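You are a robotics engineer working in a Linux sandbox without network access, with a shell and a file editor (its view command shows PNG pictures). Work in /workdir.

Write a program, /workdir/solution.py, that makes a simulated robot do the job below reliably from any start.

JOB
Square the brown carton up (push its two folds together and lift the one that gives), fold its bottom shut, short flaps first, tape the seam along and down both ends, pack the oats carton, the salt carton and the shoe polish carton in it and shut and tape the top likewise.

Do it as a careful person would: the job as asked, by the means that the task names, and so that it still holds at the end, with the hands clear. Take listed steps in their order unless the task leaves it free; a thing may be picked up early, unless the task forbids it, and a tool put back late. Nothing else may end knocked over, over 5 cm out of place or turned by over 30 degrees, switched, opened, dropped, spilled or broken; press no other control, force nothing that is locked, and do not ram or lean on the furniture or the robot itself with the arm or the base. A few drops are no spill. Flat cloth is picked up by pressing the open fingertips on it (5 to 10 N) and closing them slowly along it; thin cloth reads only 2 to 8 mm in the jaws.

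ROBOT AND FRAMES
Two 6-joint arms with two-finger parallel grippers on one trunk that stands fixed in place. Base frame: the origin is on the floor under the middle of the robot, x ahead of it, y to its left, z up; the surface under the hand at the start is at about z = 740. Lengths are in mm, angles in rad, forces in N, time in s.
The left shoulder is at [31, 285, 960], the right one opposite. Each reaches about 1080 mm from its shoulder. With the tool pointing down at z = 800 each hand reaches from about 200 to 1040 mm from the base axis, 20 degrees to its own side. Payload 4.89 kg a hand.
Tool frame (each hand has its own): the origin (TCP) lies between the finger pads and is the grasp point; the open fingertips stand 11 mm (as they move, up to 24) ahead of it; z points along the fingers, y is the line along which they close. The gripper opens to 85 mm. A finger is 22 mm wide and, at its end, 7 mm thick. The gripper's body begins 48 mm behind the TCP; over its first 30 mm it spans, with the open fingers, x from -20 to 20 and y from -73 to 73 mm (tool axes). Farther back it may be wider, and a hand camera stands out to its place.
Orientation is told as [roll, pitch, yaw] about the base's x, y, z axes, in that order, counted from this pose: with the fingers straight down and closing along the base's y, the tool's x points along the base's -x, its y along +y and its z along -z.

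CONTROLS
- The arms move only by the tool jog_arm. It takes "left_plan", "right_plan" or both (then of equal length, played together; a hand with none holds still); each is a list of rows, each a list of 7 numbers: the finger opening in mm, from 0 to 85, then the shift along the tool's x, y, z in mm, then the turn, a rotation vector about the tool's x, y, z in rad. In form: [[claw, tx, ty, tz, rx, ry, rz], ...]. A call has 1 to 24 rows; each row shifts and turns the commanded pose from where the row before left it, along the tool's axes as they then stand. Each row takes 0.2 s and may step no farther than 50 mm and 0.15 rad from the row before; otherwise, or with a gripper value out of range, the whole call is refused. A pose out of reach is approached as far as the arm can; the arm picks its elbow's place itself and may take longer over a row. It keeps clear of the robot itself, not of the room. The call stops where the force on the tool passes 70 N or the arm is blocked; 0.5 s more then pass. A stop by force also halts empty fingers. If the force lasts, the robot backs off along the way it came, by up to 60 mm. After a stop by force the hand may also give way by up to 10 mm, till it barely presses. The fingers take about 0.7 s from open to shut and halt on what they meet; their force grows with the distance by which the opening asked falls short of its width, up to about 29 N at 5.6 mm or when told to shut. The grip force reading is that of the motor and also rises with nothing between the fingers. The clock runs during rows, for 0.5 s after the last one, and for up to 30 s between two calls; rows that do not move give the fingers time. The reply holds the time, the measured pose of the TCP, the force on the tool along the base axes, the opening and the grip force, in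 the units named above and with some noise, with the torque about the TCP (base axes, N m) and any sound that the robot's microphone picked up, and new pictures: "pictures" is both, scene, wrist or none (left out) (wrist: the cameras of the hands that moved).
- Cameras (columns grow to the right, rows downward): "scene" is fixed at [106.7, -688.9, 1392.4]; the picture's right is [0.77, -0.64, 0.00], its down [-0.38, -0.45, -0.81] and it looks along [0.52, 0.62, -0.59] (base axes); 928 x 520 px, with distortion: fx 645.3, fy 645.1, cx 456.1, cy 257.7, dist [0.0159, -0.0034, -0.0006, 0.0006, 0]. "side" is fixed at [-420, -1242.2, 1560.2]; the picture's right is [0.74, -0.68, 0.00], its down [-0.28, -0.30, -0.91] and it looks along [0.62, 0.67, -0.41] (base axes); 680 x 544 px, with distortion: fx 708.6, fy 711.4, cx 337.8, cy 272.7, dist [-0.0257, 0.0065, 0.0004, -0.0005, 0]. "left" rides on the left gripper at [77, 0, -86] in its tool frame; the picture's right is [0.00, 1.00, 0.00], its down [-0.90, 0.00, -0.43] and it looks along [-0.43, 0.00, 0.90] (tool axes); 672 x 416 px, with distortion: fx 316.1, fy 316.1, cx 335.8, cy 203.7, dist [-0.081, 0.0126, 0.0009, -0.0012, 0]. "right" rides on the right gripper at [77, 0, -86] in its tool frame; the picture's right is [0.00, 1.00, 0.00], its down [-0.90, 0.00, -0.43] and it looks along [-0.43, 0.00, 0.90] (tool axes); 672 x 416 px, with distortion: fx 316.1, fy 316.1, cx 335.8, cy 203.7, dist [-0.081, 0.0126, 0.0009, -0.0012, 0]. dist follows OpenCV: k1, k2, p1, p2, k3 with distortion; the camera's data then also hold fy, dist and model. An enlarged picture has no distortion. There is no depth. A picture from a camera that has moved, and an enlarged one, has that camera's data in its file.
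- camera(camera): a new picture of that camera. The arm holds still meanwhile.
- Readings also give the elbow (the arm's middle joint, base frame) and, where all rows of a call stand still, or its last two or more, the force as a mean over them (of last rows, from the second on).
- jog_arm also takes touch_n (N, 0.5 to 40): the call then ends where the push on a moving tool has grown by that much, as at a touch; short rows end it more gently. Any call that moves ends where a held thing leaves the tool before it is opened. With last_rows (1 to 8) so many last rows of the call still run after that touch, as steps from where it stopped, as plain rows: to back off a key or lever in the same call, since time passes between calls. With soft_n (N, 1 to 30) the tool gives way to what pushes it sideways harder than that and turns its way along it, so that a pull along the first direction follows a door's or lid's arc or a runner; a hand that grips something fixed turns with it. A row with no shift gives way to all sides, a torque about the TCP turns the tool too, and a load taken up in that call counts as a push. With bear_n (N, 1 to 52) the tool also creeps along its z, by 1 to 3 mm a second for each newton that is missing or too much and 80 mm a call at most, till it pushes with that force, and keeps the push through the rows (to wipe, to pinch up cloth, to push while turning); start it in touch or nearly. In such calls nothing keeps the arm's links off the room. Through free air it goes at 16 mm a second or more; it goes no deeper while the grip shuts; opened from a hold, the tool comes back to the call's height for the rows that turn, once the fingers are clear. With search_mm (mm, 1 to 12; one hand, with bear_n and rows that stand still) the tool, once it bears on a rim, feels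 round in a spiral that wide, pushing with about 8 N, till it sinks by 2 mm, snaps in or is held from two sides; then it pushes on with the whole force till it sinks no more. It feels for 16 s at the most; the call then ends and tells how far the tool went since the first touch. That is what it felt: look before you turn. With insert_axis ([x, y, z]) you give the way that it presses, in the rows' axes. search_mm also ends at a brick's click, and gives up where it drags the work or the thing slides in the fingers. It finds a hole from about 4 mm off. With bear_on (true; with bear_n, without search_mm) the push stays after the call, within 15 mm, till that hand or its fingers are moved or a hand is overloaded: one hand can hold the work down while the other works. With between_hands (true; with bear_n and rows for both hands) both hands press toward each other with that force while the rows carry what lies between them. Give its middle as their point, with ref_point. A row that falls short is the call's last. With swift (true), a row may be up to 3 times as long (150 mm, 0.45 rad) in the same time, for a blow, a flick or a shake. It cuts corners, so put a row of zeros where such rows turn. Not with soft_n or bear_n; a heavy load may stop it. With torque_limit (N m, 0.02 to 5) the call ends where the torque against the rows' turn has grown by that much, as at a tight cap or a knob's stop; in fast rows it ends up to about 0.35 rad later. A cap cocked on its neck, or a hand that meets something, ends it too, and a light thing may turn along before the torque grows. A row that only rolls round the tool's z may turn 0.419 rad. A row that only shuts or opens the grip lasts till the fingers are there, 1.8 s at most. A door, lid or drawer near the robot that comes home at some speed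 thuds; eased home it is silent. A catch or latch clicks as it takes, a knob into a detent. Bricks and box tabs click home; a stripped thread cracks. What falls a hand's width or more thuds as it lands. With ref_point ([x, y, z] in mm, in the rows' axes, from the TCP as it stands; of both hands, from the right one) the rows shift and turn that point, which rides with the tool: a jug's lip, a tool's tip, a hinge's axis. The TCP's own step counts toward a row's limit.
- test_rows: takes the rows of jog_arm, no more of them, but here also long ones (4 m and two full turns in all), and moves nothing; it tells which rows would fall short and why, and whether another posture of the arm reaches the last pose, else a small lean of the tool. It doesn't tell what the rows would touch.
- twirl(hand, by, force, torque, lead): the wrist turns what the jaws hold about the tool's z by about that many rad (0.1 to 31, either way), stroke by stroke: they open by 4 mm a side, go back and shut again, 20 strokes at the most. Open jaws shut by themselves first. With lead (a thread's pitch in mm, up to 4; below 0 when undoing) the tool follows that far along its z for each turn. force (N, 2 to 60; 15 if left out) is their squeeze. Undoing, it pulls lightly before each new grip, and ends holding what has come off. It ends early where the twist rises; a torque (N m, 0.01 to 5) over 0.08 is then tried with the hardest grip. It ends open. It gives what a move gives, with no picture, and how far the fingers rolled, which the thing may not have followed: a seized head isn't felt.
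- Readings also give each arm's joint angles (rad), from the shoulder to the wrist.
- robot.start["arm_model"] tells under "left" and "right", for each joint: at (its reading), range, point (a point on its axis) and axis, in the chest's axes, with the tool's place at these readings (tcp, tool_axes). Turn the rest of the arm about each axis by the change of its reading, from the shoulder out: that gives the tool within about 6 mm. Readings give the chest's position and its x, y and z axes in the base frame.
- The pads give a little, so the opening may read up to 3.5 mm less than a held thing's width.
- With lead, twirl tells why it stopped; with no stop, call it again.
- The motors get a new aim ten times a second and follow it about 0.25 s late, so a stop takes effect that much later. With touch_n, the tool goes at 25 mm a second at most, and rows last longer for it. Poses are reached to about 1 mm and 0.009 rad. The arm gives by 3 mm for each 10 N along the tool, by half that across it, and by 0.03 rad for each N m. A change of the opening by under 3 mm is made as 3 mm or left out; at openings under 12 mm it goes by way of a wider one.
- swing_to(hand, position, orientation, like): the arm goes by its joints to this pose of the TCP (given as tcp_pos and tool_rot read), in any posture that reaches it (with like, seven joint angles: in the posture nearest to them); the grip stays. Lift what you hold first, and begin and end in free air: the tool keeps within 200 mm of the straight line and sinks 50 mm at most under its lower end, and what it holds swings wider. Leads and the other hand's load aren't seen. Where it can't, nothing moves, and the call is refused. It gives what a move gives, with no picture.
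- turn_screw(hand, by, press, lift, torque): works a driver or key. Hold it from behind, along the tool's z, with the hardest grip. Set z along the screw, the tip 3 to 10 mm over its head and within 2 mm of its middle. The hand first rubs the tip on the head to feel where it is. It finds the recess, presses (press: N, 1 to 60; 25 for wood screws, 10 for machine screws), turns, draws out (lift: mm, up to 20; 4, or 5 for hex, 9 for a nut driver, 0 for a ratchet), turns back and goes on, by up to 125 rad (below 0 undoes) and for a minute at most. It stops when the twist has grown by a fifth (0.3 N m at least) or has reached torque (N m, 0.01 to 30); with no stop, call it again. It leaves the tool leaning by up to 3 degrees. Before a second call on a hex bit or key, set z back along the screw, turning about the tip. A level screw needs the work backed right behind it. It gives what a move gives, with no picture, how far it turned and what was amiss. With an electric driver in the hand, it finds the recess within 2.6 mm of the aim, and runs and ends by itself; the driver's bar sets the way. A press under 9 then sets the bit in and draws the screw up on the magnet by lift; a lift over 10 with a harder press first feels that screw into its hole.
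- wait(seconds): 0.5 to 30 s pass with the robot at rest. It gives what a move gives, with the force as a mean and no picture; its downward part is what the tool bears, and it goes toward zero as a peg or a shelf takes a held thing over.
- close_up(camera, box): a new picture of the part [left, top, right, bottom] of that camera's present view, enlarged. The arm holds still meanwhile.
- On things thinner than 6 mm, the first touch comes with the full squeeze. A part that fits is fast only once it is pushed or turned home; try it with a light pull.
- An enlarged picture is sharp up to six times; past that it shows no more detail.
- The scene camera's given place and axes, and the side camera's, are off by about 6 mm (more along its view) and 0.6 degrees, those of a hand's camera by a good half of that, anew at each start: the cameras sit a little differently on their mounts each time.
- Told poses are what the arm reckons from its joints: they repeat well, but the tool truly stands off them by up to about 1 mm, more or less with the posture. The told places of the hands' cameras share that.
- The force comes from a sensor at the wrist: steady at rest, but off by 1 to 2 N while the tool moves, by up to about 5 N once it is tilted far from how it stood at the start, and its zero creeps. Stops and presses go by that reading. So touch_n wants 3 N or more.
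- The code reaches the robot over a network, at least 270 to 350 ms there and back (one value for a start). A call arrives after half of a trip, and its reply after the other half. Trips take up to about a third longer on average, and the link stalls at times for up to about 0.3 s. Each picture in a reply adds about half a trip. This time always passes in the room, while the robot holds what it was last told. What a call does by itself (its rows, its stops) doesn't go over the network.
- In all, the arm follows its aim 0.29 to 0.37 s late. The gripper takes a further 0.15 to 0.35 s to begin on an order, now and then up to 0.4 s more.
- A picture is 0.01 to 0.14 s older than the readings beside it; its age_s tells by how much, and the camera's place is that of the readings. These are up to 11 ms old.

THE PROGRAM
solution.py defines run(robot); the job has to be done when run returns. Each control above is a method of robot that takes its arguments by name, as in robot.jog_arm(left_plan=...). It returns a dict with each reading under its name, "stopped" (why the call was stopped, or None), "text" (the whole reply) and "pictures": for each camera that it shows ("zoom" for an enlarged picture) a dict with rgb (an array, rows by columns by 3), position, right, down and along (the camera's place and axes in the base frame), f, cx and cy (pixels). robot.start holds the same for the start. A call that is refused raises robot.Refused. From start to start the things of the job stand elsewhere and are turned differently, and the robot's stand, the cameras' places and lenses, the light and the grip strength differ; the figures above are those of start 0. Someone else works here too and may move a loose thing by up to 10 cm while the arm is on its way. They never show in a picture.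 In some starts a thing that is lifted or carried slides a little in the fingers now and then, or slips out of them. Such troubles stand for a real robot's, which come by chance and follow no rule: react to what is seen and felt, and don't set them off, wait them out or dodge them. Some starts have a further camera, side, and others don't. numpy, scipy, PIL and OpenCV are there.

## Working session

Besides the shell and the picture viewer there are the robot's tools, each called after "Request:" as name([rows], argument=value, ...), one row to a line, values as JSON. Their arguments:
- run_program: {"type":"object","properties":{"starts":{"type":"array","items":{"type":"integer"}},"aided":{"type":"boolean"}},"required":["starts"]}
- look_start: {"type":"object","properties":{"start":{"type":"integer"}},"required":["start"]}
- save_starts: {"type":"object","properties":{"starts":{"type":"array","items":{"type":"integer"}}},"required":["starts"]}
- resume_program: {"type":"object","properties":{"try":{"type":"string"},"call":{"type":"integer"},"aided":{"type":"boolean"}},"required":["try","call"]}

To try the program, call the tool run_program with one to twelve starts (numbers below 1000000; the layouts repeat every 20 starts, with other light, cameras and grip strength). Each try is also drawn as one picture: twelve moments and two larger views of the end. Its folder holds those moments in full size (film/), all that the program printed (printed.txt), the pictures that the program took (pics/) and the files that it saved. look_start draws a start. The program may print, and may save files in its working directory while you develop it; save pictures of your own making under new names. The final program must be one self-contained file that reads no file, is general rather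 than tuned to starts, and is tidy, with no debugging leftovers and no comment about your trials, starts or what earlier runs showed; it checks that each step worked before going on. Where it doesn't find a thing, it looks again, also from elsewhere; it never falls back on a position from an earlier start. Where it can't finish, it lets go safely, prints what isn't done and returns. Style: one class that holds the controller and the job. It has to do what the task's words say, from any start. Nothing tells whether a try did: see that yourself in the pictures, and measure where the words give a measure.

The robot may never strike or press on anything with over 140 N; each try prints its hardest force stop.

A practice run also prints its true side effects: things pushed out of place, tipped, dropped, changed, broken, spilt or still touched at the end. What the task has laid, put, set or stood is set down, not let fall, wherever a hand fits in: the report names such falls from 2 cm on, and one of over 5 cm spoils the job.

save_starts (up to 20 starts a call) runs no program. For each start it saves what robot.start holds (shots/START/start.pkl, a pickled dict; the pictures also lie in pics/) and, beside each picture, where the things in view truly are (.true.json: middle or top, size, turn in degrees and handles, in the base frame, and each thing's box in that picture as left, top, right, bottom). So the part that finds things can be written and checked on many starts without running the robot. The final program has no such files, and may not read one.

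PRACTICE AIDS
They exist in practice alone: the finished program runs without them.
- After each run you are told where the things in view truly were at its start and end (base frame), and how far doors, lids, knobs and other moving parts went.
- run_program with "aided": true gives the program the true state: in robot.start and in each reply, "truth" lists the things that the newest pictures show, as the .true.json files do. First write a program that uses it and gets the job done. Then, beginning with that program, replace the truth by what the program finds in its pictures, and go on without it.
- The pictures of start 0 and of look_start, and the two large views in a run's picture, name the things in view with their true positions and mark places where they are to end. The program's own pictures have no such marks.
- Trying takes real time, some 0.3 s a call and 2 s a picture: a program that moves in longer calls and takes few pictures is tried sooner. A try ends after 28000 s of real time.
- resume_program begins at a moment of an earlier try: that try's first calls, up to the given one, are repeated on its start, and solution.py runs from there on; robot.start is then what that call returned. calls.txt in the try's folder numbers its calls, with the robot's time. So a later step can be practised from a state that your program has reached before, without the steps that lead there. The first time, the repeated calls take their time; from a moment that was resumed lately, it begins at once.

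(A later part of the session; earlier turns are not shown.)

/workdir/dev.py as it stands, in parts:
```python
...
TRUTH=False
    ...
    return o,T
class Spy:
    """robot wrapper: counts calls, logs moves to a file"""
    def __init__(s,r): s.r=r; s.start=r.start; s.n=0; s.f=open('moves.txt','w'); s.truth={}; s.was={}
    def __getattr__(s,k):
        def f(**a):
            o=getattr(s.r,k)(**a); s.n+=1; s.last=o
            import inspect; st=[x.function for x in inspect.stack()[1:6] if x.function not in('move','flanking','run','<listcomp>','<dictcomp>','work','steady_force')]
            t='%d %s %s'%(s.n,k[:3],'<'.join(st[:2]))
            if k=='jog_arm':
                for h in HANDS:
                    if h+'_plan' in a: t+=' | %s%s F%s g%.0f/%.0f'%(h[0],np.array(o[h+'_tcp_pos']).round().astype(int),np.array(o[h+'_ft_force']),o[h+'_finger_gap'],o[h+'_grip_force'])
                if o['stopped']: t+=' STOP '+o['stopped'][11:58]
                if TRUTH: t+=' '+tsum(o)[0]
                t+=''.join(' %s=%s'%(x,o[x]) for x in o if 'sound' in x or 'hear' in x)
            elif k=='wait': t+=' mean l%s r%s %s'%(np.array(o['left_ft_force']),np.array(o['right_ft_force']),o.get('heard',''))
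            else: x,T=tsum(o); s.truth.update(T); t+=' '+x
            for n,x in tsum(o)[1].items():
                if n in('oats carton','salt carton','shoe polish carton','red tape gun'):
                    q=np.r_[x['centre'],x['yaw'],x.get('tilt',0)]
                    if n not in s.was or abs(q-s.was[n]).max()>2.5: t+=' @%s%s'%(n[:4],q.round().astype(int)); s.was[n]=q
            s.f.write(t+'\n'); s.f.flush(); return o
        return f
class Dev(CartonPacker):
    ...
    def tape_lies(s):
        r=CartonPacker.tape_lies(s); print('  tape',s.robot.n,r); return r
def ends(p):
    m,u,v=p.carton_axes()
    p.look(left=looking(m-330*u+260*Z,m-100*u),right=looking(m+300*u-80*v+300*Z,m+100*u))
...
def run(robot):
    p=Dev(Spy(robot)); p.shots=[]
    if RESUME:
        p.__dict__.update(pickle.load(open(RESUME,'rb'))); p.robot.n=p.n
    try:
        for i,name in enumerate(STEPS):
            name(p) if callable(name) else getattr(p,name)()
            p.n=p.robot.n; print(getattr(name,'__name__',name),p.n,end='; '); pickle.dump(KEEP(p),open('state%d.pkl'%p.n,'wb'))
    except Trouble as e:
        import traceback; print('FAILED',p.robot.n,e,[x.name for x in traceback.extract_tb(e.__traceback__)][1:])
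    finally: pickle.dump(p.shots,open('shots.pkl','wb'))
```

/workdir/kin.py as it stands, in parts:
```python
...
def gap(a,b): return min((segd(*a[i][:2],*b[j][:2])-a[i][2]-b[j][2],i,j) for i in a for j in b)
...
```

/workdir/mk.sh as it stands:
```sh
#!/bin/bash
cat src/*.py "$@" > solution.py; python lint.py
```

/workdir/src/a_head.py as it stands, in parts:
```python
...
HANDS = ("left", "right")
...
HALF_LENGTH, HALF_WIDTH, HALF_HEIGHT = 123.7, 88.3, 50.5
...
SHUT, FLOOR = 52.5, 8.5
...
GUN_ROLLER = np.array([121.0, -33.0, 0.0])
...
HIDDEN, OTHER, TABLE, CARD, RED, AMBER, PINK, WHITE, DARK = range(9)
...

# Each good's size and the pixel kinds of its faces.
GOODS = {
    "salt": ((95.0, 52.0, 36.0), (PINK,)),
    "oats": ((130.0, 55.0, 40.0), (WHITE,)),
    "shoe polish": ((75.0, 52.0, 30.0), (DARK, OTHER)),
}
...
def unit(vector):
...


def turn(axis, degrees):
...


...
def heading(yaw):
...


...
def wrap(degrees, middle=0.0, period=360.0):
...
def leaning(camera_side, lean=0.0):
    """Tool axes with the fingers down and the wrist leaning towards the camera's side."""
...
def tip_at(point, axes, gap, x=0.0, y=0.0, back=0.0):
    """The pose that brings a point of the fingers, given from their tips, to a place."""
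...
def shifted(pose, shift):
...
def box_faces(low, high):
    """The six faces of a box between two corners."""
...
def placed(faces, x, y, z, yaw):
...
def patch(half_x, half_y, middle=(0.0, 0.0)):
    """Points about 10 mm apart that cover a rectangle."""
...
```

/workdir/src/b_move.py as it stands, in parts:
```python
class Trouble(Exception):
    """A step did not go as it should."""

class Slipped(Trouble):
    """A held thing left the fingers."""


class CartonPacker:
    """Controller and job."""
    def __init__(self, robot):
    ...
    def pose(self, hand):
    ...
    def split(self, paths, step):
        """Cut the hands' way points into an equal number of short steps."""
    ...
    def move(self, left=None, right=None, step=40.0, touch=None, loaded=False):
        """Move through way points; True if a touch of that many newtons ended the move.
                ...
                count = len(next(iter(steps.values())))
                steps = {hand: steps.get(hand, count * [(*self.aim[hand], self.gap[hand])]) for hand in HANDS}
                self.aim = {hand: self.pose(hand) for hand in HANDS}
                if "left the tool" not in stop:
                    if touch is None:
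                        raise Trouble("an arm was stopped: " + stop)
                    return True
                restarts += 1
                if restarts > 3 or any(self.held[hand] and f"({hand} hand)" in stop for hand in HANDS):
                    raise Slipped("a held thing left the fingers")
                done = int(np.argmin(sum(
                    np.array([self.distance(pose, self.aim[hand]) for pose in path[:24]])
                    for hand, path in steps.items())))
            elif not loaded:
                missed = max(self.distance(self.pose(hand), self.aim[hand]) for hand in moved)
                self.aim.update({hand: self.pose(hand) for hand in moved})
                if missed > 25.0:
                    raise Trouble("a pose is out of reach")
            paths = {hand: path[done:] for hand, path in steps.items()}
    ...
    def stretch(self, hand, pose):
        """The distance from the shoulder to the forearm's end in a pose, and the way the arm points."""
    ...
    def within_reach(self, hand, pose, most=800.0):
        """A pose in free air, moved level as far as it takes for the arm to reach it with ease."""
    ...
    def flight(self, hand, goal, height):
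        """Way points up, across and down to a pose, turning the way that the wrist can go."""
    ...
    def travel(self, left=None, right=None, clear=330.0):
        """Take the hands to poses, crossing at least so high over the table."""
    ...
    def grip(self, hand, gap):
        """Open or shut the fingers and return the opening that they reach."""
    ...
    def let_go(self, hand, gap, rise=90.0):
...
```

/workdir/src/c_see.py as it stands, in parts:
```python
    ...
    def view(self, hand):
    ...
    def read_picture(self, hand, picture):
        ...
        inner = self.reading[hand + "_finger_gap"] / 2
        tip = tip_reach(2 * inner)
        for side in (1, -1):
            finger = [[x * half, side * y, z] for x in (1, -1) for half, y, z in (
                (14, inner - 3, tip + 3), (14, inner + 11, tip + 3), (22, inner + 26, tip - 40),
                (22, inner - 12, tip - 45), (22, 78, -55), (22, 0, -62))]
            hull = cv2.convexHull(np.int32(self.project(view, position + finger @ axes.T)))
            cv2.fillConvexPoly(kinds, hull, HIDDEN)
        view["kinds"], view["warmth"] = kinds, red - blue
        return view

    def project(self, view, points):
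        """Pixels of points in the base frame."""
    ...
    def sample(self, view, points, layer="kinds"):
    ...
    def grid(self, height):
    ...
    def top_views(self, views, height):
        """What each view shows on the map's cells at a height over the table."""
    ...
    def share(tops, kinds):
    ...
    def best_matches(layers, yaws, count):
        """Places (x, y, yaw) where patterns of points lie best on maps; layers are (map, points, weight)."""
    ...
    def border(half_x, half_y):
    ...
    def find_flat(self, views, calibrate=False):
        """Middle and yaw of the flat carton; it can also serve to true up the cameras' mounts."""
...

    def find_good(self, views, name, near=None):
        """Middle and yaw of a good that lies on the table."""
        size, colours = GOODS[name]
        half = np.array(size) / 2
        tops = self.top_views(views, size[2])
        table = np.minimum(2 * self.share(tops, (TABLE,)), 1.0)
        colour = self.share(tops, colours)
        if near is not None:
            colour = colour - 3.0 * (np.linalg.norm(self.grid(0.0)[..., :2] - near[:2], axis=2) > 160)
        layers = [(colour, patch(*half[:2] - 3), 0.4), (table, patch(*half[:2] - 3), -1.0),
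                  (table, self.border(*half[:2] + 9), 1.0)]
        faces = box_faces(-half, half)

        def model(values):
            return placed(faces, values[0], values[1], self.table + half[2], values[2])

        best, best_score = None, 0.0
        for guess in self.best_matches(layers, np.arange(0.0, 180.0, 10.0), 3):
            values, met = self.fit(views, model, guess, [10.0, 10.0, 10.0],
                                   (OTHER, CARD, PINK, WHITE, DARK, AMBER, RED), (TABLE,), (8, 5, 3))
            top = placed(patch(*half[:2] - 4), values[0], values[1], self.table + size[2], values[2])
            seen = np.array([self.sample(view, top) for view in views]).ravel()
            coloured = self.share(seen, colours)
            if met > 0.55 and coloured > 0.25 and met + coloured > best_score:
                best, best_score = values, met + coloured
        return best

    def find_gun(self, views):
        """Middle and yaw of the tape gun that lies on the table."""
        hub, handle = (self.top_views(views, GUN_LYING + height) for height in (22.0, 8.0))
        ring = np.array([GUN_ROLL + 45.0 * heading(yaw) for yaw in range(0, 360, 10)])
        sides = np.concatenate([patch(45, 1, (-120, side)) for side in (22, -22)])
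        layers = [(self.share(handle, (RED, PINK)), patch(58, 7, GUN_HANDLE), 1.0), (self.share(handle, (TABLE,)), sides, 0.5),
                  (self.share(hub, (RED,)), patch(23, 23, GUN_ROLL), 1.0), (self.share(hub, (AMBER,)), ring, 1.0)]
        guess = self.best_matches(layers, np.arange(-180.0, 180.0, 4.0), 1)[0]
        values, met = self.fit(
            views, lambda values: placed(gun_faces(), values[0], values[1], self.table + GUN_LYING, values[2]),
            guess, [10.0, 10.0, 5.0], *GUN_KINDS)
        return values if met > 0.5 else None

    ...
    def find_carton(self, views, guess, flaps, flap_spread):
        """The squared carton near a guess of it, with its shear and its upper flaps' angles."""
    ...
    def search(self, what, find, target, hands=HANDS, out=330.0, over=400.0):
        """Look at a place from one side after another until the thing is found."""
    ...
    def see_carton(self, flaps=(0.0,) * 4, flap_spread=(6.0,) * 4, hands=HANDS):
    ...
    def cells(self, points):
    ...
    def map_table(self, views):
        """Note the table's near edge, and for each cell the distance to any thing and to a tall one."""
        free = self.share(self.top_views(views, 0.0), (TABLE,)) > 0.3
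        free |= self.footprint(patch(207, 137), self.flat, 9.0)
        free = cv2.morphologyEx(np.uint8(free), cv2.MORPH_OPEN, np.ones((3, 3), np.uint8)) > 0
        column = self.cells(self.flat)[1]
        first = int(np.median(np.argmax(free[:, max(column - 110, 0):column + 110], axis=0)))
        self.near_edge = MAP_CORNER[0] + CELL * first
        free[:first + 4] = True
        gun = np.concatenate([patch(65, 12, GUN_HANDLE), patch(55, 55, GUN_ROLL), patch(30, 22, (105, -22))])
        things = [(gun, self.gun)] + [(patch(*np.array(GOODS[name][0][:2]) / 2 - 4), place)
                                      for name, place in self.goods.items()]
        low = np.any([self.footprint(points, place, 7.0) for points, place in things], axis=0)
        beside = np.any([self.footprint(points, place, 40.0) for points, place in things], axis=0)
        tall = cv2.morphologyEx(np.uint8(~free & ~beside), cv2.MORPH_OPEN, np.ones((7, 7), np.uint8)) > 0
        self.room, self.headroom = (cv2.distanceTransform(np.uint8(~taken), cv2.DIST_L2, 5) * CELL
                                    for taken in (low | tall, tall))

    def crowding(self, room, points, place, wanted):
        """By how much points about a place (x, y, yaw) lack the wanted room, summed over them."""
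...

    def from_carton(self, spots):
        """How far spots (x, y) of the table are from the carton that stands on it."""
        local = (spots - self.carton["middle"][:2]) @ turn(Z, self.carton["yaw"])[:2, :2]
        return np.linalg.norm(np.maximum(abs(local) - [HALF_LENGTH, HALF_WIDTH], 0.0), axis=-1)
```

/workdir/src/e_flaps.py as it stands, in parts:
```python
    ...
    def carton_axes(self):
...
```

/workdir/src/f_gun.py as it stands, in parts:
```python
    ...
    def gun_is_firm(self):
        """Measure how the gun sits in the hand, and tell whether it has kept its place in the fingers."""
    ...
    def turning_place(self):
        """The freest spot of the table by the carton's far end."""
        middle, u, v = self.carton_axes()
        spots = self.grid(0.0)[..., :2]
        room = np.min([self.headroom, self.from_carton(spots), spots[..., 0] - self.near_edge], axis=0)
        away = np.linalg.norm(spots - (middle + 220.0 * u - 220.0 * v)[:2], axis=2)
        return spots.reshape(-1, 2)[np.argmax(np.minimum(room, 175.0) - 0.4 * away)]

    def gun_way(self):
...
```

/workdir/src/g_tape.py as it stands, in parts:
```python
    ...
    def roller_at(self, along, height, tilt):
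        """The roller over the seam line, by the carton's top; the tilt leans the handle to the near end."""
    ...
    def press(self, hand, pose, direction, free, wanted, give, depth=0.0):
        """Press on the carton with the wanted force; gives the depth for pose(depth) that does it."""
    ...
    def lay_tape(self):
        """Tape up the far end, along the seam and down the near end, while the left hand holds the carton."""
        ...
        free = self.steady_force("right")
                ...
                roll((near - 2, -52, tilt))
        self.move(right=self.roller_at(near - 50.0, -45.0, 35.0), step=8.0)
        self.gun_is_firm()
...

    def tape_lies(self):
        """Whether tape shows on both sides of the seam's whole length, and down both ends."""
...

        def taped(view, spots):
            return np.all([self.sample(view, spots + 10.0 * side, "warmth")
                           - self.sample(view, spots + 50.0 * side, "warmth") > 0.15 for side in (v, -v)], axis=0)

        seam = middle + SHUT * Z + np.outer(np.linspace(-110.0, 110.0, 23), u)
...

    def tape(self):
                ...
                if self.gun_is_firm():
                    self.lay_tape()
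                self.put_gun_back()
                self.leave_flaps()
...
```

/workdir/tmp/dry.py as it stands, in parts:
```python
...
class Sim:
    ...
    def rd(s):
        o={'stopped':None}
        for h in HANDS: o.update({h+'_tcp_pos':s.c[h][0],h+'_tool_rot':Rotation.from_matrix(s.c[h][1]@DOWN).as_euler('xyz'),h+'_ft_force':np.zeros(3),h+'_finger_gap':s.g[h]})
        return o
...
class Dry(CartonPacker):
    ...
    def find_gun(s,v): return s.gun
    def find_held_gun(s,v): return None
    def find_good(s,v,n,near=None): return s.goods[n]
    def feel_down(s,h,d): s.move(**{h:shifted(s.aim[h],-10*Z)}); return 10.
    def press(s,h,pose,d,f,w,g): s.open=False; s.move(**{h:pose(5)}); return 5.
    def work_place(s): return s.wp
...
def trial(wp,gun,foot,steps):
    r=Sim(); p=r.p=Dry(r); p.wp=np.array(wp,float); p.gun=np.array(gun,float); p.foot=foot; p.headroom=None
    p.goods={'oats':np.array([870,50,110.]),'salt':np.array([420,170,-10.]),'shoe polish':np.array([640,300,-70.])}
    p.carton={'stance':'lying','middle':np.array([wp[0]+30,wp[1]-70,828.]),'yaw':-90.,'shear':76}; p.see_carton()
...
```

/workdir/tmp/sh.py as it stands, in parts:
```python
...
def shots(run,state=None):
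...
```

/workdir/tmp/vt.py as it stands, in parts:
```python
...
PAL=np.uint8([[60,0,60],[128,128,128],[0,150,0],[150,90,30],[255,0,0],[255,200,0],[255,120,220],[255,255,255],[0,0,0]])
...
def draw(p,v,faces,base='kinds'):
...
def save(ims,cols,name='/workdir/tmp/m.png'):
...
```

View /workdir/tmp/m.png

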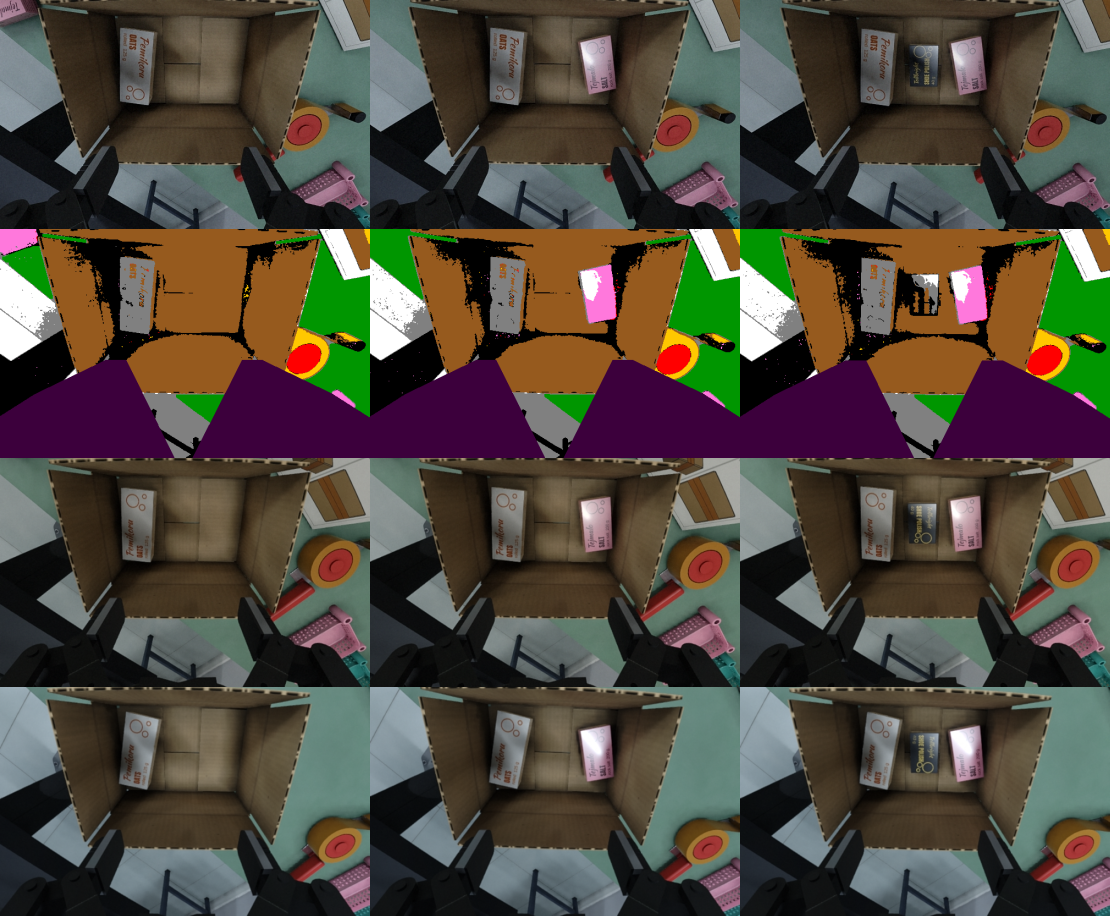

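```bash
cd /workdir/tmp; cat > t3.py <<'E'
from sh import *
import re
class P(CartonPacker):
    def fit(s,views,model,g,sp,i,o,r=(12,8,5,3)):
        v,m=CartonPacker.fit(s,views,model,g,sp,i,o,r)
        if len(g)==3 and hasattr(s,'nm'):
            size,col=GOODS[s.nm]; top=placed(patch(*np.array(size[:2])/2-4),v[0],v[1],740+size[2],v[2])
            c=s.share(np.array([s.sample(w,top) for w in views]).ravel(),col)
            ms=[CartonPacker.fit(s,[w],model,v,[3,3,3],i,o,(3,))[1] for w in views]
            s.log.append('%.2f/%.2f/%.2f'%(m,max(ms),c))
        return v,m
for st in (105,107,108,109,110,111,113,114):
    p,V=shots('042_start%d'%st); p.__class__=P; W=[V[k] for k in sorted(V)[:6]]; p.find_flat(W,True); o=''
    for n in GOODS:
        p.nm=n; p.log=[]; p.find_good(W,n); o+=n[:4]+' '+' '.join(p.log)+' | '
    print(st,o)
    del p.nm
p,V=shots('042_start107'); save([cv2.resize(V[k]['rgb'],None,fx=.7,fy=.7) for k in sorted(V)[:6] if V[k]['hand']=='left']+[cv2.resize(PAL[V[k]['kinds']],None,fx=.7,fy=.7) for k in sorted(V)[:6] if V[k]['hand']=='left'],3)
E
python t3.py; ls ../runs/042_start111
```

```text
105 salt 0.66/1.00/0.70 0.44/0.86/0.90 0.32/0.48/0.92 | oats 0.95/1.00/0.99 0.49/0.67/0.19 0.21/0.32/0.82 | shoe 0.79/0.95/0.41 0.48/0.69/0.09 0.32/0.57/0.18 | 
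107 salt 0.47/0.64/0.90 0.41/0.53/0.92 0.28/0.40/0.96 | oats 0.96/1.00/0.87 0.71/1.00/0.88 0.31/0.43/0.61 | shoe 0.72/0.94/0.73 0.61/0.71/0.24 0.36/0.67/0.11 | 
108 salt 0.61/1.00/0.74 0.24/0.30/0.95 0.24/0.26/0.96 | oats 0.92/1.00/0.94 0.21/0.57/0.72 0.50/0.70/0.88 | shoe 0.86/0.96/0.68 0.49/0.62/0.03 0.14/0.30/0.98 | 
109 salt 0.88/0.95/0.92 0.34/0.42/0.93 0.31/0.33/0.91 | oats 0.99/1.00/0.99 0.29/0.85/0.92 0.33/0.98/0.92 | shoe 0.84/1.00/0.58 0.54/1.00/0.16 0.20/0.35/0.98 | 
110 salt 0.75/0.97/0.89 0.31/0.42/0.89 0.42/0.67/0.91 | oats 0.91/1.00/0.97 0.92/1.00/0.97 0.25/0.47/0.81 | shoe 0.73/0.83/0.88 0.47/0.59/0.03 0.53/0.62/0.14 | 
111 salt 0.69/1.00/0.92 0.44/0.48/0.92 0.43/0.87/0.93 | oats 0.99/1.00/0.95 0.08/0.23/0.92 0.47/0.60/0.24 | shoe 0.84/0.94/0.87 0.38/0.54/0.22 0.42/0.42/1.00 | 
113 salt 0.63/0.74/0.69 0.38/0.51/0.88 0.41/0.42/0.88 | oats 0.88/0.98/0.99 0.57/0.89/0.34 0.30/0.89/0.94 | shoe 0.73/0.84/0.50 0.45/0.59/0.06 0.31/0.40/1.00 | 
114 salt 0.67/1.00/0.75 0.45/0.87/0.93 0.36/0.36/0.88 | oats 0.88/1.00/0.98 0.54/0.70/0.16 0.33/0.47/0.91 | shoe 0.79/1.00/0.67 0.37/0.46/0.06 0.39/0.68/0.05 | 
calls.txt
film
film.png
moves.txt
pics
printed.txt
shots.pkl
solution.py
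state136.pkl
state160.pkl
state238.pkl
state26.pkl
state261.pkl
state329.pkl
state40.pkl
state63.pkl
state9.pkl
```

View /workdir/tmp/m.png

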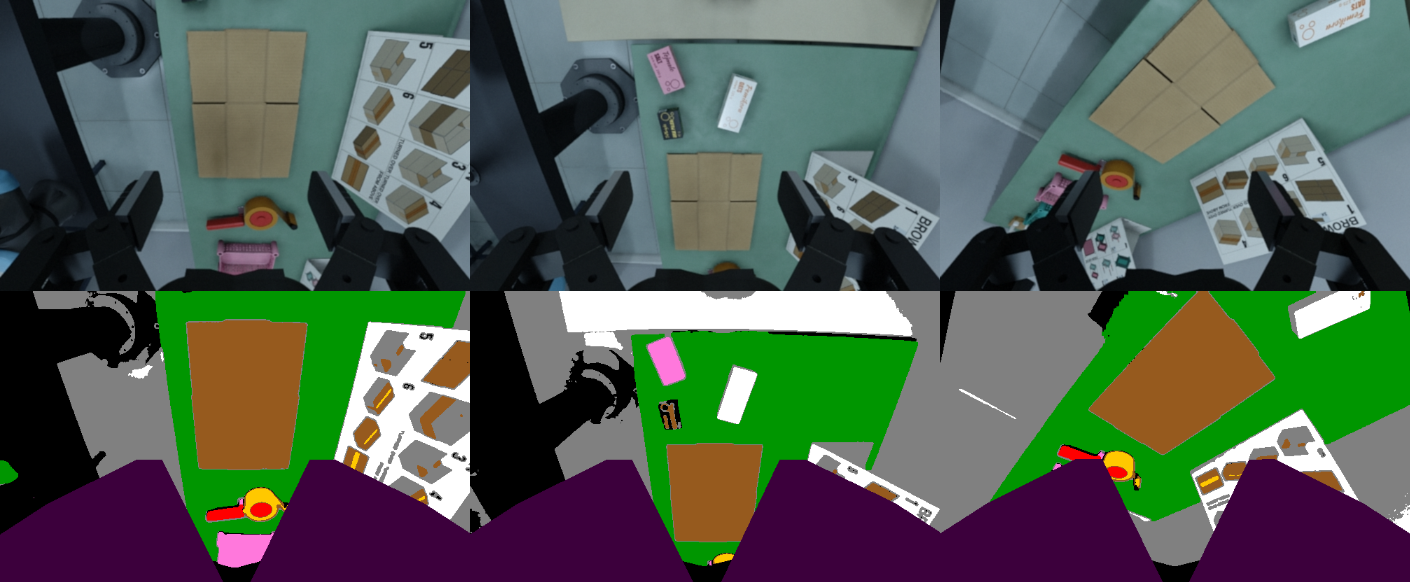

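```bash
cd /workdir/tmp; cat > t3.py <<'E'
from sh import *
class P(CartonPacker):
    def fit(s,*a):
        v,m=CartonPacker.fit(s,*a); s.log.append((a[2],v,m)); return v,m
p,V=shots('042_start107'); p.__class__=P; p.log=[]; W=[V[k] for k in sorted(V)[:6]]; p.find_flat(W,True); p.log=[]
p.find_good(W,'salt'); print(p.log); print([w['truth'].get('salt carton') for w in W if 'salt carton' in w['truth']][0])
v=p.log[0][1]; h=np.array([95,52,36])/2; F=placed(box_faces(-h,h),v[0],v[1],758,v[2]); ims=[]
for w in W:
    c=np.int32(p.project(w,F.mean(axis=(0,1))))
    if 0<c[0]<672 and 0<c[1]<416:
        x,y=np.clip(c-[60,50],0,[552,316]); ims.append(cv2.resize(draw(p,w,[F],'rgb')[y:y+100,x:x+120],None,fx=3,fy=3))
save(ims,3)
E
python t3.py
```

```text
[(array([532., 270., 110.]), array([532.3, 273. , 111. ]), np.float64(0.4658385093167702)), (array([ 586., -735.,   90.]), array([ 579.2, -736.2,   92.2]), np.float64(0.41379310344827586)), (array([ 730., -720.,    0.]), array([ 730.3, -717. ,    5.7]), np.float64(0.2755102040816326))]
{'name': 'salt carton', 'centre': [531.0, 269.0, 758.0], 'size': [95.0, 52.0, 36.0], 'yaw': -70.0, 'tilt': 0, 'foot_top_z': [740.0, 776.0]}
```

View /workdir/tmp/m.png

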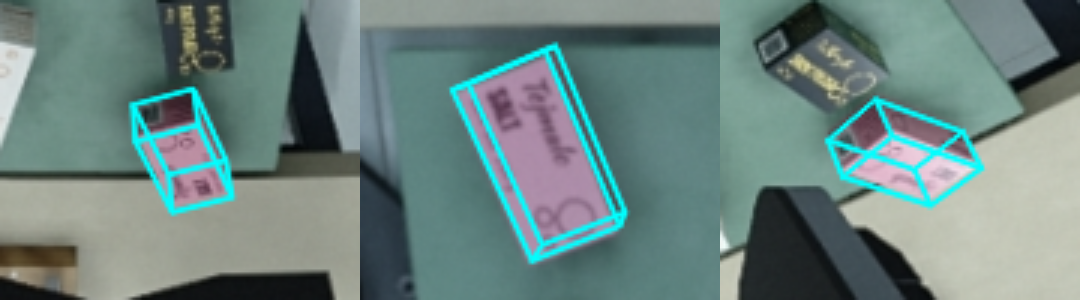

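```bash
cd /workdir/tmp; cat > t3.py <<'E'
from sh import *
class P(CartonPacker):
    def fit(s,views,model,g,sp,i,o,r=(12,8,5,3)):
        v,m=CartonPacker.fit(s,views,model,g,sp,i,o,r)
        if len(g)==3 and hasattr(s,'nm'):
            size,col=GOODS[s.nm]; top=placed(patch(*np.array(size[:2])/2-4),v[0],v[1],740+size[2],v[2])
            c=s.share(np.array([s.sample(w,top) for w in views]).ravel(),col)
            ring=placed(s.border(*np.array(size[:2])/2+10),v[0],v[1],740+size[2]/2,v[2])
            rg=np.mean(np.any([s.sample(w,ring)==TABLE for w in views],axis=0))
            s.log.append('%2.0f/%2.0f/%2.0f'%(99*m,99*rg,99*c))
        return v,m
for st in (105,107,108,109,110,111,113,114):
    p,V=shots('042_start%d'%st); p.__class__=P; W=[V[k] for k in sorted(V)[:6]]; p.find_flat(W,True); o=''; G={}
    for n in GOODS:
        p.nm=n; p.log=[]; G[n]=p.find_good(W,n); o+=n[:4]+' '+' '.join(p.log)+' | '
    ks=[int(l.split()[0]) for l in open(f'../runs/042_start{st}/moves.txt') if ' cam view<take_good' in l]
    for k,n in zip(ks,('oats','salt','shoe polish')):
      for kk in (k-2,k):
        if kk in V: p.nm=n; p.log=[]; p.find_good([V[kk]],n,G[n]); o+=p.log[0]+' '
    print(st,o)
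    del p.nm
E
python t3.py
```

```text
105 salt 65/74/69 43/54/89 32/45/91 | oats 94/99/98 48/89/19 20/35/81 | shoe 79/99/41 47/82/ 9 32/80/18 | 
107 salt 46/89/89 41/50/91 27/42/95 | oats 95/99/86 70/99/87 31/87/60 | shoe 71/99/72 61/80/24 35/82/11 | 
108 salt 61/99/73 24/52/94 24/47/95 | oats 91/99/93 21/85/71 50/39/87 | shoe 86/99/67 49/82/ 3 14/52/97 | 86/97/99 94/82/93 70/77/86 78/84/99 80/99/47 72/99/58 
109 salt 87/99/91 34/54/92 30/52/90 | oats 98/97/98 29/85/91 32/87/91 | shoe 83/99/57 54/82/16 20/44/97 | 
110 salt 74/99/88 30/50/88 41/57/90 | oats 90/99/96 91/99/96 25/85/80 | shoe 72/99/87 47/82/ 3 52/80/13 | 99/99/99 97/85/90 76/94/74 90/82/97 73/99/58 
111 salt 68/42/91 43/57/91 43/57/92 | oats 98/99/94  8/35/91 46/52/24 | shoe 84/99/86 37/82/22 42/36/99 | 96/89/98 97/82/92 73/72/64 82/72/99 84/99/68 62/99/76 
113 salt 62/97/69 38/59/87 41/45/87 | oats 87/97/98 57/80/33 29/99/93 | shoe 72/99/49 44/74/ 6 31/30/99 | 
114 salt 66/99/74 45/52/92 36/45/87 | oats 87/99/98 54/99/16 32/85/90 | shoe 78/99/66 37/80/ 6 39/80/ 5 | 99/87/98 92/85/94 74/69/56 69/79/99 72/99/58 
```

```bash
cd /workdir && python - <<'E'
s=open('src/c_see.py').read()
s=s.replace('''        view["kinds"], view["warmth"] = kinds, red - blue
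        return view
''','''        return dict(view, kinds=kinds, red=red, blue=blue, light=light)
''')
a=s.index('    def find_good'); b=s.index('    def find_gun(')
s=s[:a]+'''    def find_good(self, views, name, near=None):
        """A good that lies on the table, as (x, y, yaw, length, width, height); near a place, also on its side."""
        (length, width, height), colours = GOODS[name]
        sizes = [(length, width, height)] + (near is not None) * [(length, height, width)]
        best, best_score = None, 1.2 if near is None else 1.05
        for size in sizes:
            half = np.array(size) / 2
            face, ring = patch(*half[:2] - 4), self.border(*half[:2] + 10)
            tops = self.top_views(views, size[2])
            table = np.minimum(2 * self.share(tops, (TABLE,)), 1.0)
            colour = self.share(tops, colours)
            if near is not None:
                colour -= 3.0 * (np.linalg.norm(self.grid(0.0)[..., :2] - near[:2], axis=2) > 200)

            def model(place, points=box_faces(-half, half)):
                return placed(points, place[0], place[1], self.table + half[2], place[2])

            layers = [(colour, face, 0.4), (table, face, -1.0), (table, ring, 1.0)]
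            for guess in self.best_matches(layers, np.arange(0.0, 180.0, 10.0), 3):
                place, met = self.fit(views, model, guess, [10.0, 10.0, 10.0],
                                      (OTHER, CARD, PINK, WHITE, DARK, AMBER, RED), (TABLE,), (8, 5, 3))
                top = np.concatenate([self.sample(view, model(place, face + half[2] * Z)) for view in views])
                apart = np.any([self.sample(view, model(place, ring)) == TABLE for view in views], axis=0).mean()
                coloured = self.share(top, colours)
                score = met + 0.5 * apart + min(coloured, 0.4) - 0.1 * sizes.index(size)
                if coloured > 0.25 and score > best_score:
                    best, best_score = np.r_[place, size], score
        return best

'''+s[b:]
s=s.replace('''        things = [(gun, self.gun)] + [(patch(*np.array(GOODS[name][0][:2]) / 2 - 4), place)
                                      for name, place in self.goods.items()]
''','''        things = [(gun, self.gun)] + [(patch(*good[3:5] / 2 - 4), good) for good in self.goods.values()]
''')
a=s.index('    def from_carton')
s=s[:a]+'''    def from_carton(self, spots):
        """The shortest level ways from the standing carton to spots of the table."""
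        axes = turn(Z, self.carton["yaw"])
        local = (spots - self.carton["middle"]) @ axes
        half = np.array([HALF_LENGTH, HALF_WIDTH, np.inf])
        return (local - np.clip(local, -half, half)) @ axes.T

    def room_at(self, spots):
        """How far spots of the table are from the carton, from other tall things and from the table's edges."""
        return np.min([self.headroom[self.cells(spots)], np.linalg.norm(self.from_carton(spots), axis=-1),
                       spots[..., 0] - self.near_edge], axis=0)

'''
open('src/c_see.py','w').write(s)
s=open('src/f_gun.py').read()
s=s.replace('''        spots = self.grid(0.0)[..., :2]
        room = np.min([self.headroom, self.from_carton(spots), spots[..., 0] - self.near_edge], axis=0)
        away = np.linalg.norm(spots - (middle + 220.0 * u - 220.0 * v)[:2], axis=2)
        return spots.reshape(-1, 2)[np.argmax(np.minimum(room, 175.0) - 0.4 * away)]
''','''        spots = self.grid(0.0).reshape(-1, 3)
        away = np.linalg.norm((spots - middle - 220.0 * u + 220.0 * v)[:, :2], axis=1)
        return spots[np.argmax(np.minimum(self.room_at(spots), 175.0) - 0.4 * away), :2]
''')
open('src/f_gun.py','w').write(s)
s=open('src/g_tape.py').read()
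s=s.replace('''            return np.all([self.sample(view, spots + 10.0 * side, "warmth")
                           - self.sample(view, spots + 50.0 * side, "warmth") > 0.15 for side in (v, -v)], axis=0)
''','''            def warmth(aside):
                return self.sample(view, spots + aside * v, "red") - self.sample(view, spots + aside * v, "blue")

            return (warmth(10.0) - warmth(50.0) > 0.15) & (warmth(-10.0) - warmth(-50.0) > 0.15)
''')
open('src/g_tape.py','w').write(s)
E
cd tmp; cat > t3.py <<'E'
from sh import *
ims=[]
for st in (108,110,111,114):
    run='042_start%d'%st; import os
    S=sorted(int(f[5:-4]) for f in os.listdir('../runs/'+run) if f.startswith('state'))
    p,V=shots(run,run+'/state%d.pkl'%S[-3])
    ks=[int(l.split()[0]) for l in open(f'../runs/{run}/moves.txt') if ' cam view<pack_good' in l][1::2]
    m,u,v=p.carton_axes(); sp=placed(patch(110,75),m[0],m[1],740+FLOOR+35,p.carton['yaw'])
    T=[np.array([p.sample(V[k],sp,l) for l in ('red','blue','light')]) for k in ks]
    for a,b in((0,1),(1,2)):
        d=np.linalg.norm((T[b]-T[a]).T*[1,1,.4],axis=1); print(st,[int((d>t).mean()*220*150) for t in (.1,.15,.2,.3)],end=' ')
        ims.append(cv2.resize(np.uint8(np.clip(d.reshape(24,17).T*500,0,255))[...,None].repeat(3,2),None,fx=8,fy=8,interpolation=0))
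    W=[V[k] for k in sorted(V)[:6]]; print([p.find_good(W,n)[:3].round() for n in GOODS])
save(ims,4)
E
python t3.py
```

```text
108 [9705, 7602, 6470, 5257] 108 [8977, 4933, 3558, 2345] [array([620., 214.,  41.]), array([596., 112., 173.]), array([472., 101., 104.])]
110 [10272, 8088, 6794, 5014] 110 [8250, 5985, 3963, 2507] [array([547.,  61., 166.]), array([675., 184.,   0.]), array([421., 174.,  94.])]
111 [10029, 7683, 6632, 5500] 111 [9301, 6227, 4367, 3477] [array([458., 141., 149.]), array([811., 238., 149.]), array([579., 302.,  28.])]
114 [12617, 9948, 7845, 6308] 114 [8007, 5419, 3639, 2345] [array([699., -20.,  23.]), array([879.,  50., 110.]), array([573., 102., 139.])]
```

```bash
cd /workdir/tmp; cat > t3.py <<'E'
from sh import *
import os
for st in (108,110,111,114):
    run='042_start%d'%st
    S=sorted(int(f[5:-4]) for f in os.listdir('../runs/'+run) if f.startswith('state'))
    p,V=shots(run,run+'/state%d.pkl'%S[-3]); o=''
    ks=[k for k in V if S[-4]<k<S[-3] and V[k]['hand']=='right']
    for k in ks:
        T={**V[k-1]['truth'],**V[k]['truth']}; c=(np.array(T['brown carton left wall']['centre'])+T['brown carton right wall']['centre'])/2
        for W in([V[k]],[V[k-1],V[k]]):
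            r=p.find_carton(W,p.carton,(0,)*4,(6,)*4); o+=str(np.r_[((r['middle']-c)@turn(Z,-45))[:2],r['yaw']-T['brown carton']['yaw']])
        o+=' '
    print(st,o)
E
python t3.py
```

```text
108 [ 0.2  3.8 -0.2][1.8 2.5 1. ] [ 0.7  4.4 -0.2][2.6 2.9 1.2] [ 0.6  3.9 -0. ][2.1 2.4 1. ] 
110 [ 1.5  1.1 -0.2][1.6 0.8 0.1] [2.1 1.1 0.3][1.4 0.7 0.2] [2.2 1.2 0.7][1.9 0.9 0.3] 
111 [1.9 1.5 0.5][2.4 1.5 0.4] [1.8 1.8 0.7][2.5 1.6 0.4] [1.9 1.9 0.6][2.6 1.7 0.5] [1.4 1.7 0.3][2.4 1.7 0.3] 
114 [3.8 6.2 2.1][3.3 5.4 1.3] [2.3 5.8 0.9][2.9 4.9 1. ] [2.5 5.2 1.8][3.  4.5 1.6] 
```

```bash
cd /workdir && cat > src/h_pack.py <<'E'
    # ------------------------------------------------------------------ packing

    def draw_good(self, name):
        """Press on a good that the fingers cannot get at, and draw it to a freer spot."""
        good = self.goods[name]
        top = np.r_[good[:2], self.table + good[5]]
        others = [other[:2] for other in self.goods.values() if other is not good]
        shift = max((80.0 * heading(yaw) for yaw in range(0, 360, 20)), key=lambda shift: min(
            [self.room_at(top + shift), *(np.linalg.norm((top + shift)[:2] - other) - 40.0 for other in others)]))
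        self.travel(left=tip_at(top + 15.0 * Z, leaning(unit(self.from_carton(top) + 0.01 * shift), 25.0), 0.0, x=11))
        self.feel_down("left", 35.0)
        self.move(left=shifted(self.aim["left"], shift), step=8.0)
        self.let_go("left", 0.0)
        good[:2] += shift[:2]

    def take_good(self, name):
        """Grip a good across its width, a little beyond its middle as seen from the hand's camera."""
        hand = np.array([[x, y, 0.0] for x, half in ((-55, 30), (-20, 70), (20, 70), (95, 20)) for y in (-half, half)])
        for _ in range(5):
            near = self.goods[name]
            good = self.goods[name] = self.search(name + " carton", lambda views: self.find_good(views, name, near),
                                                  np.r_[near[:2], self.table + near[5]], ("left",), 110.0, 330.0)

            def clearance(yaw):
                spots = placed(hand - 14.0 * X, good[0], good[1], 0.0, yaw)
                return np.linalg.norm(self.from_carton(spots), axis=1).min()

            def grasp(good, rise):
                side = heading(wrap(good[2], yaw, 180.0))
                return np.r_[good[:2], self.table + GOOD_GRIP + rise] - 14.0 * side, leaning(side), good[4] + 19.0

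            yaw = min(good[2] + np.array([0.0, 180.0]), key=lambda yaw: (
                self.crowding(self.headroom, patch(20, 25, (80, 0)), (*good[:2], yaw), 10.0)
                + 0.1 * abs(wrap(yaw - 160.0)) + 100.0 * (clearance(yaw) < 8.0)))
            if clearance(yaw) < 8.0:
                self.draw_good(name)
                continue
            self.travel(left=grasp(good, 120.0))
            seen = self.find_good([self.view("left")], name, good)
            if seen is None or np.linalg.norm(seen[:2] - good[:2]) > 12.0:
                continue
            self.move(left=grasp(seen, seen[5]))
            if self.move(left=grasp(seen, 0.0), step=4.0, touch=6.0):
                self.draw_good(name)
            elif self.grip("left", seen[4] - 5.0) < seen[4] + 3.0 and self.reading["left_grip_force"] > 4.0:
                self.held["left"] = name
                return
            else:
                self.let_go("left", seen[4] + 19.0)
        raise Trouble(f"the {name} carton could not be taken")

    def inside(self, along, height, across=-20.0):
        """The left hand in the open carton, so high over its floor; it leans where it would not reach."""
        middle, u, v = self.carton_axes()
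        spot = np.r_[middle[:2], self.table + FLOOR + GOOD_GRIP] + along * u + across * v
        lean = np.clip(self.stretch("left", (spot, leaning(v)))[0] - 790.0, 0.0, 40.0) / 4
        return self.within_reach("left", (spot + (height - GOOD_GRIP) * Z, turn(v, -lean) @ leaning(v)), 830.0)

    def look_inside(self):
        """The colours of what lies in the carton, on a grid of points."""
        self.travel(left=(*self.inside(0.0, 260.0), 85.0), clear=270.0)
        view, (x, y, _) = self.view("left"), self.carton["middle"]
        spots = placed(patch(110, 75), x, y, self.table + FLOOR + 35.0, self.carton["yaw"])
        return np.column_stack([weight * self.sample(view, spots, layer)
                                for layer, weight in (("red", 1.0), ("blue", 1.0), ("light", 0.4))])

    def set_good_in(self, name, along):
        """Lower the held good into the carton until it rests on something, and let it go."""
        for _ in range(3):
            self.see_carton(hands=("right",))
            self.travel(left=self.inside(along, 245.0), clear=255.0)
            if not self.move(left=self.inside(along, 90.0), step=5.0, touch=6.0):
                if not self.move(left=self.inside(along, 41.0), step=3.0, touch=5.0):
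                    self.feel_down("left", 26.0)
                return self.let_go("left", self.goods[name][4] + 12.0, 55.0)
            self.move(left=self.inside(along, 245.0), step=15.0)
        raise Trouble(f"the {name} carton does not go in")

    def push_to_end(self, end):
        """Push the good that was set down last on to one end of the carton."""
        self.move(left=[self.inside(0.0, 100.0), (*self.inside(-16.0 * end, 100.0, -15.0), 0.0)], step=15.0)
        self.move(left=[self.inside(-16.0 * end, 38.0, -15.0), self.inside(44.0 * end, 38.0, -15.0)],
                  step=5.0, touch=8.0)
        self.move(left=shifted(self.aim["left"], 50.0 * Z - 8.0 * end * self.carton_axes()[1]), step=15.0)

    def pack_good(self, name, end, before):
        """Put a good in the carton, at one end or in the middle; gives the new look inside."""
        for _ in range(4):
            self.take_good(name)
            try:
                self.set_good_in(name, 38.0 * end)
                if end:
                    self.push_to_end(end)
                self.move(left=self.inside(0.0, 110.0), step=15.0)
            except Slipped:
                self.goods[name][:2] = self.pose("left")[0][:2]
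                self.let_go("left", self.gap["left"])
            after = self.look_inside()
            changed = np.mean(np.linalg.norm(after - before, axis=1) > 0.2) * 220.0 * 150.0
            if changed > 0.4 * np.prod(self.goods[name][3:5]):
                del self.goods[name]
                return after
        raise Trouble(f"the {name} carton is not in the brown one")

    def pack(self):
        look = self.look_inside()
        for name, end in (("oats", -1), ("salt", 1), ("shoe polish", 0)):
            look = self.pack_good(name, end, look)

E
python - <<'E'
s=open('/workdir/src/a_head.py').read()
s=s.replace('''# Each good's size and the pixel kinds of its faces.
''','''# How high over its foot a good is gripped; each good's size and the pixel kinds of its faces.
GOOD_GRIP = 27.0
''')
open('/workdir/src/a_head.py','w').write(s)
E
```

```text
(no output)
```

```bash
cd /workdir && python - <<'E'
s=open('src/h_pack.py').read()
s=s.replace('''        self.move(left=shifted(self.aim["left"], shift), step=8.0)
''','''        pressing = shifted(self.aim["left"], -1.5 * Z)
        self.move(left=[pressing, shifted(pressing, shift)], step=8.0, loaded=True)
''')
s=s.replace('''            if not self.move(left=self.inside(along, 90.0), step=5.0, touch=6.0):
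                if not self.move(left=self.inside(along, 41.0), step=3.0, touch=5.0):
                    self.feel_down("left", 26.0)
''','''            if not self.move(left=self.inside(along, 75.0), step=5.0, touch=6.0):
                self.feel_down("left", 62.0)
''')
s=s.replace('''                self.move(left=self.inside(0.0, 110.0), step=15.0)
''','''                self.move(left=[self.inside(0.0, 110.0), self.inside(0.0, 245.0)], step=20.0)
''')
s=s.replace('''                self.let_go("left", self.gap["left"])
''','')
s+='''    # ------------------------------------------------------------------ the job

    def stand_down(self):
        """Set down whatever a hand still holds, and lift both hands clear."""
        for hand in HANDS:
            with suppress(Trouble, Slipped, self.robot.Refused):
                self.aim[hand] = self.pose(hand)
                if self.held[hand]:
                    self.feel_down(hand, self.aim[hand][0][2] - self.table)
                    self.let_go(hand, 85.0)
                self.travel(**{hand: self.within_reach(hand, self.clear_pose(hand))})

    def clear_pose(self, hand):
        position, axes = self.aim[hand]
        return np.r_[position[:2], max(position[2], self.table + 330.0)], axes

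    def work(self):
        steps = [("finding the things", self.survey),
                 ("squaring the carton", self.square),
                 ("standing it bottom up", self.stand_bottom_up),
                 ("folding its bottom", self.fold_flaps),
                 ("taping its bottom", self.tape),
                 ("standing it upright", self.stand_upright),
                 ("packing the goods", self.pack),
                 ("folding its top", self.fold_flaps),
                 ("taping its top", self.tape)]
        try:
            while steps:
                steps[0][1]()
                steps.pop(0)
        except (Trouble, Slipped, self.robot.Refused) as trouble:
            self.stand_down()
            print(f"Stopped because {trouble}. Not done: {', '.join(name for name, _ in steps)}.")
        else:
            print("The carton is packed and taped shut.")


def run(robot):
    CartonPacker(robot).work()
'''
s=s.replace('''                self.travel(**{hand: self.within_reach(hand, self.clear_pose(hand))})

    def clear_pose(self, hand):
        position, axes = self.aim[hand]
        return np.r_[position[:2], max(position[2], self.table + 330.0)], axes
''','''                self.move(**{hand: self.flight(hand, self.aim[hand], self.table + 330.0)[0]}, step=15.0)
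''')
open('src/h_pack.py','w').write(s)

s=open('src/b_move.py').read()
s=s.replace('class Slipped(Trouble):','class Slipped(Exception):')
s=s.replace('''                if restarts > 3 or any(self.held[hand] and f"({hand} hand)" in stop for hand in HANDS):
                    raise Slipped("a held thing left the fingers")
''','''                if any(self.held[hand] and f"({hand} hand)" in stop for hand in HANDS):
                    self.held = dict.fromkeys(HANDS)
                    raise Slipped("a held thing left the fingers")
                if restarts > 3:
                    raise Trouble("an arm was stopped again and again")
''')
open('src/b_move.py','w').write(s)

s=open('src/g_tape.py').read()
a=s.index('        self.move(right=self.roller_at(near - 50.0, -45.0, 35.0), step=8.0)'); b=s.index('    def tape_lies')
s=s[:a]+'''
    def lift_gun_off(self):
        """Back the roller away from the carton, and bring it along the seam to the far end."""
        middle, u, _ = self.carton_axes()
        (position, tool), (origin, held) = self.aim["right"], self.gun_in_hand
        roller = position + tool @ (origin + held @ GUN_ROLLER) - middle - SHUT * Z
        out = 50.0 * np.sign(roller @ u) * (roller[2] < 0.0)
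        self.move(right=shifted(self.aim["right"], out * u + 7.0 * Z), step=8.0)
        self.move(right=shifted(self.aim["right"], (38.0 - roller[2]) * Z), step=20.0)
        self.gun_is_firm()
        self.move(right=[self.roller_at(along, 45.0, -20.0) for along in (max(roller @ u, -100.0), 190.0)], step=30.0)

'''+s[b:]
s=s.replace('''                    self.lay_tape()
''','''                    with suppress(Trouble):
                        self.lay_tape()
                    self.lift_gun_off()
''')
open('src/g_tape.py','w').write(s)

s=open('dev.py').read()
s=s.replace("def __init__(s,r): s.r=r;","def __init__(s,r): s.r=r; s.Refused=r.Refused; LOG.append(s);")
s=s.replace("class Spy:","""LOG=[]
def _ti(s,*a):
    import inspect
    Exception.__init__(s,*a); print('[%d %s: %s]'%(LOG[0].n,'<'.join([x.function for x in inspect.stack()[1:5] if x.function not in('move','run')][:2]),str(a[0])[:90]),end=' ')
Trouble.__init__=Slipped.__init__=_ti
class Spy:""")
s=s.replace("except Trouble as e:","except (Trouble,Slipped) as e:")
s=s.replace("print('  tape',s.robot.n,r); return r","print('' if r else '[%d no tape] '%s.robot.n,end=''); return r")
s=s.replace("print(getattr(name,'__name__',name),p.n,end='; ')","print(p.n,end='; ')")
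s=s.replace("def ends(p):","""    def gun_is_firm(s):
        r=CartonPacker.gun_is_firm(s); print('' if r else '[%d not firm met %.2f] '%(s.robot.n,s.met),end=''); return r
    def draw_gun(s,r): print('[%d draw_gun %d]'%(s.robot.n,r),end=' '); CartonPacker.draw_gun(s,r)
    def draw_good(s,r): print('[%d draw %s]'%(s.robot.n,r),end=' '); CartonPacker.draw_good(s,r)
def ends(p):""")
s=s.replace("print('FAILED',p.robot.n,e,[x.name for x in traceback.extract_tb(e.__traceback__)][1:])","print('FAILED',[x.name for x in traceback.extract_tb(e.__traceback__)][1:])")
open('dev.py','w').write(s)
E
cp t.py tmp/t_drops.py
cat > t.py <<'E'
RESUME=None; TRUTH=True
STEPS=['survey','square','stand_bottom_up','fold_flaps','tape','stand_upright','pack','fold_flaps','tape']
E
./mk.sh dev.py t.py
cd tmp; python - <<'E'
s=open('dry.py').read()
s=s.replace("    def find_held_gun(s,v): return None\n","    def gun_is_firm(s): return True\n    def tape_lies(s): return True\n    def turning_place(s): return s.carton['middle'][:2]+[20,-300]\n    def look_inside(s): s.travel(left=(*s.inside(0.0, 260.0), 85.0), clear=270.0); return np.random.rand(50,3)\n")
s=s.replace("def press(s,h,pose,d,f,w,g):","def press(s,h,pose,d,f,w,g,depth=0):")
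s=s.replace("def feel_down(s,h,d): s.move(**{h:shifted(s.aim[h],-10*Z)}); return 10.","def feel_down(s,h,d): s.move(**{h:shifted(s.aim[h],(14-d)*Z)}); return 10.")
s=s.replace("[870,50,110.]","[870,50,110.,130,55,40]").replace("[420,170,-10.]","[420,170,-10.,95,52,36]").replace("[640,300,-70.]","[640,300,-70.,75,52,30]")
s=s.replace("h+'_finger_gap':s.g[h]}","h+'_finger_gap':s.g[h],h+'_grip_force':10}")
open('dry.py','w').write(s)
E
python dry.py stand_bottom_up,stand_upright,pack,fold_flaps,tape 2>&1 | cut -c1-600
```

```text
(530, -200) handle r q4 9; handle l box w3 9; handle r box w3 9; take_good l leaf w2 10; grip l leaf w2 10; set_good_in l box w3 -11; feel_down l box w3 -40; grip l box w3 -40; let_go l box w3 -4; push_to_end l box w3 -40; crease_short_flaps arms w2/w2 11; roll arms cam/roll 8; roll arms grip/roll -0; lift_gun_off arms grip/roll 8; lift_gun_off arms cam/roll 3
(610, -180) handle l box w3 9; handle r box w3 9; take_good l leaf w3 -19; take_good l leaf w2 13; grip l leaf w2 13; grip l leaf w3 -19; set_good_in l leaf w3 6; set_good_in l box w3 -11; feel_down l box w3 -40; grip l box w3 -40; let_go l box w3 -4; push_to_end l box w3 -40; roll arms cam/roll 8; roll arms grip/roll -1; lift_gun_off arms grip/roll 8; lift_gun_off arms cam/roll 3
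(630, -265) handle l box w3 9; handle r box w3 9; look_inside l reach -13; set_good_in l box w3 -12; feel_down l box w3 -40; grip l box w3 -40; let_go l box w3 -5; push_to_end l box w3 -40; pack_good l q4 -1; pack_good l reach -14; set_good_in l reach -10; set_good_in l q4 6; crease_short_flaps arms w2/w2 -0; roll arms cam/roll 8; roll arms grip/roll -0; lift_gun_off arms grip/roll 8; lift_gun_off arms cam/roll 3
(630, -130) handle l box w3 9; handle r box w3 9; set_good_in l box w3 -11; feel_down l box w3 -40; grip l box w3 -40; let_go l box w3 -4; push_to_end l box w3 -40; roll arms cam/roll 8; roll arms grip/roll -1; lift_gun_off arms grip/roll 8; lift_gun_off arms cam/roll 3
```

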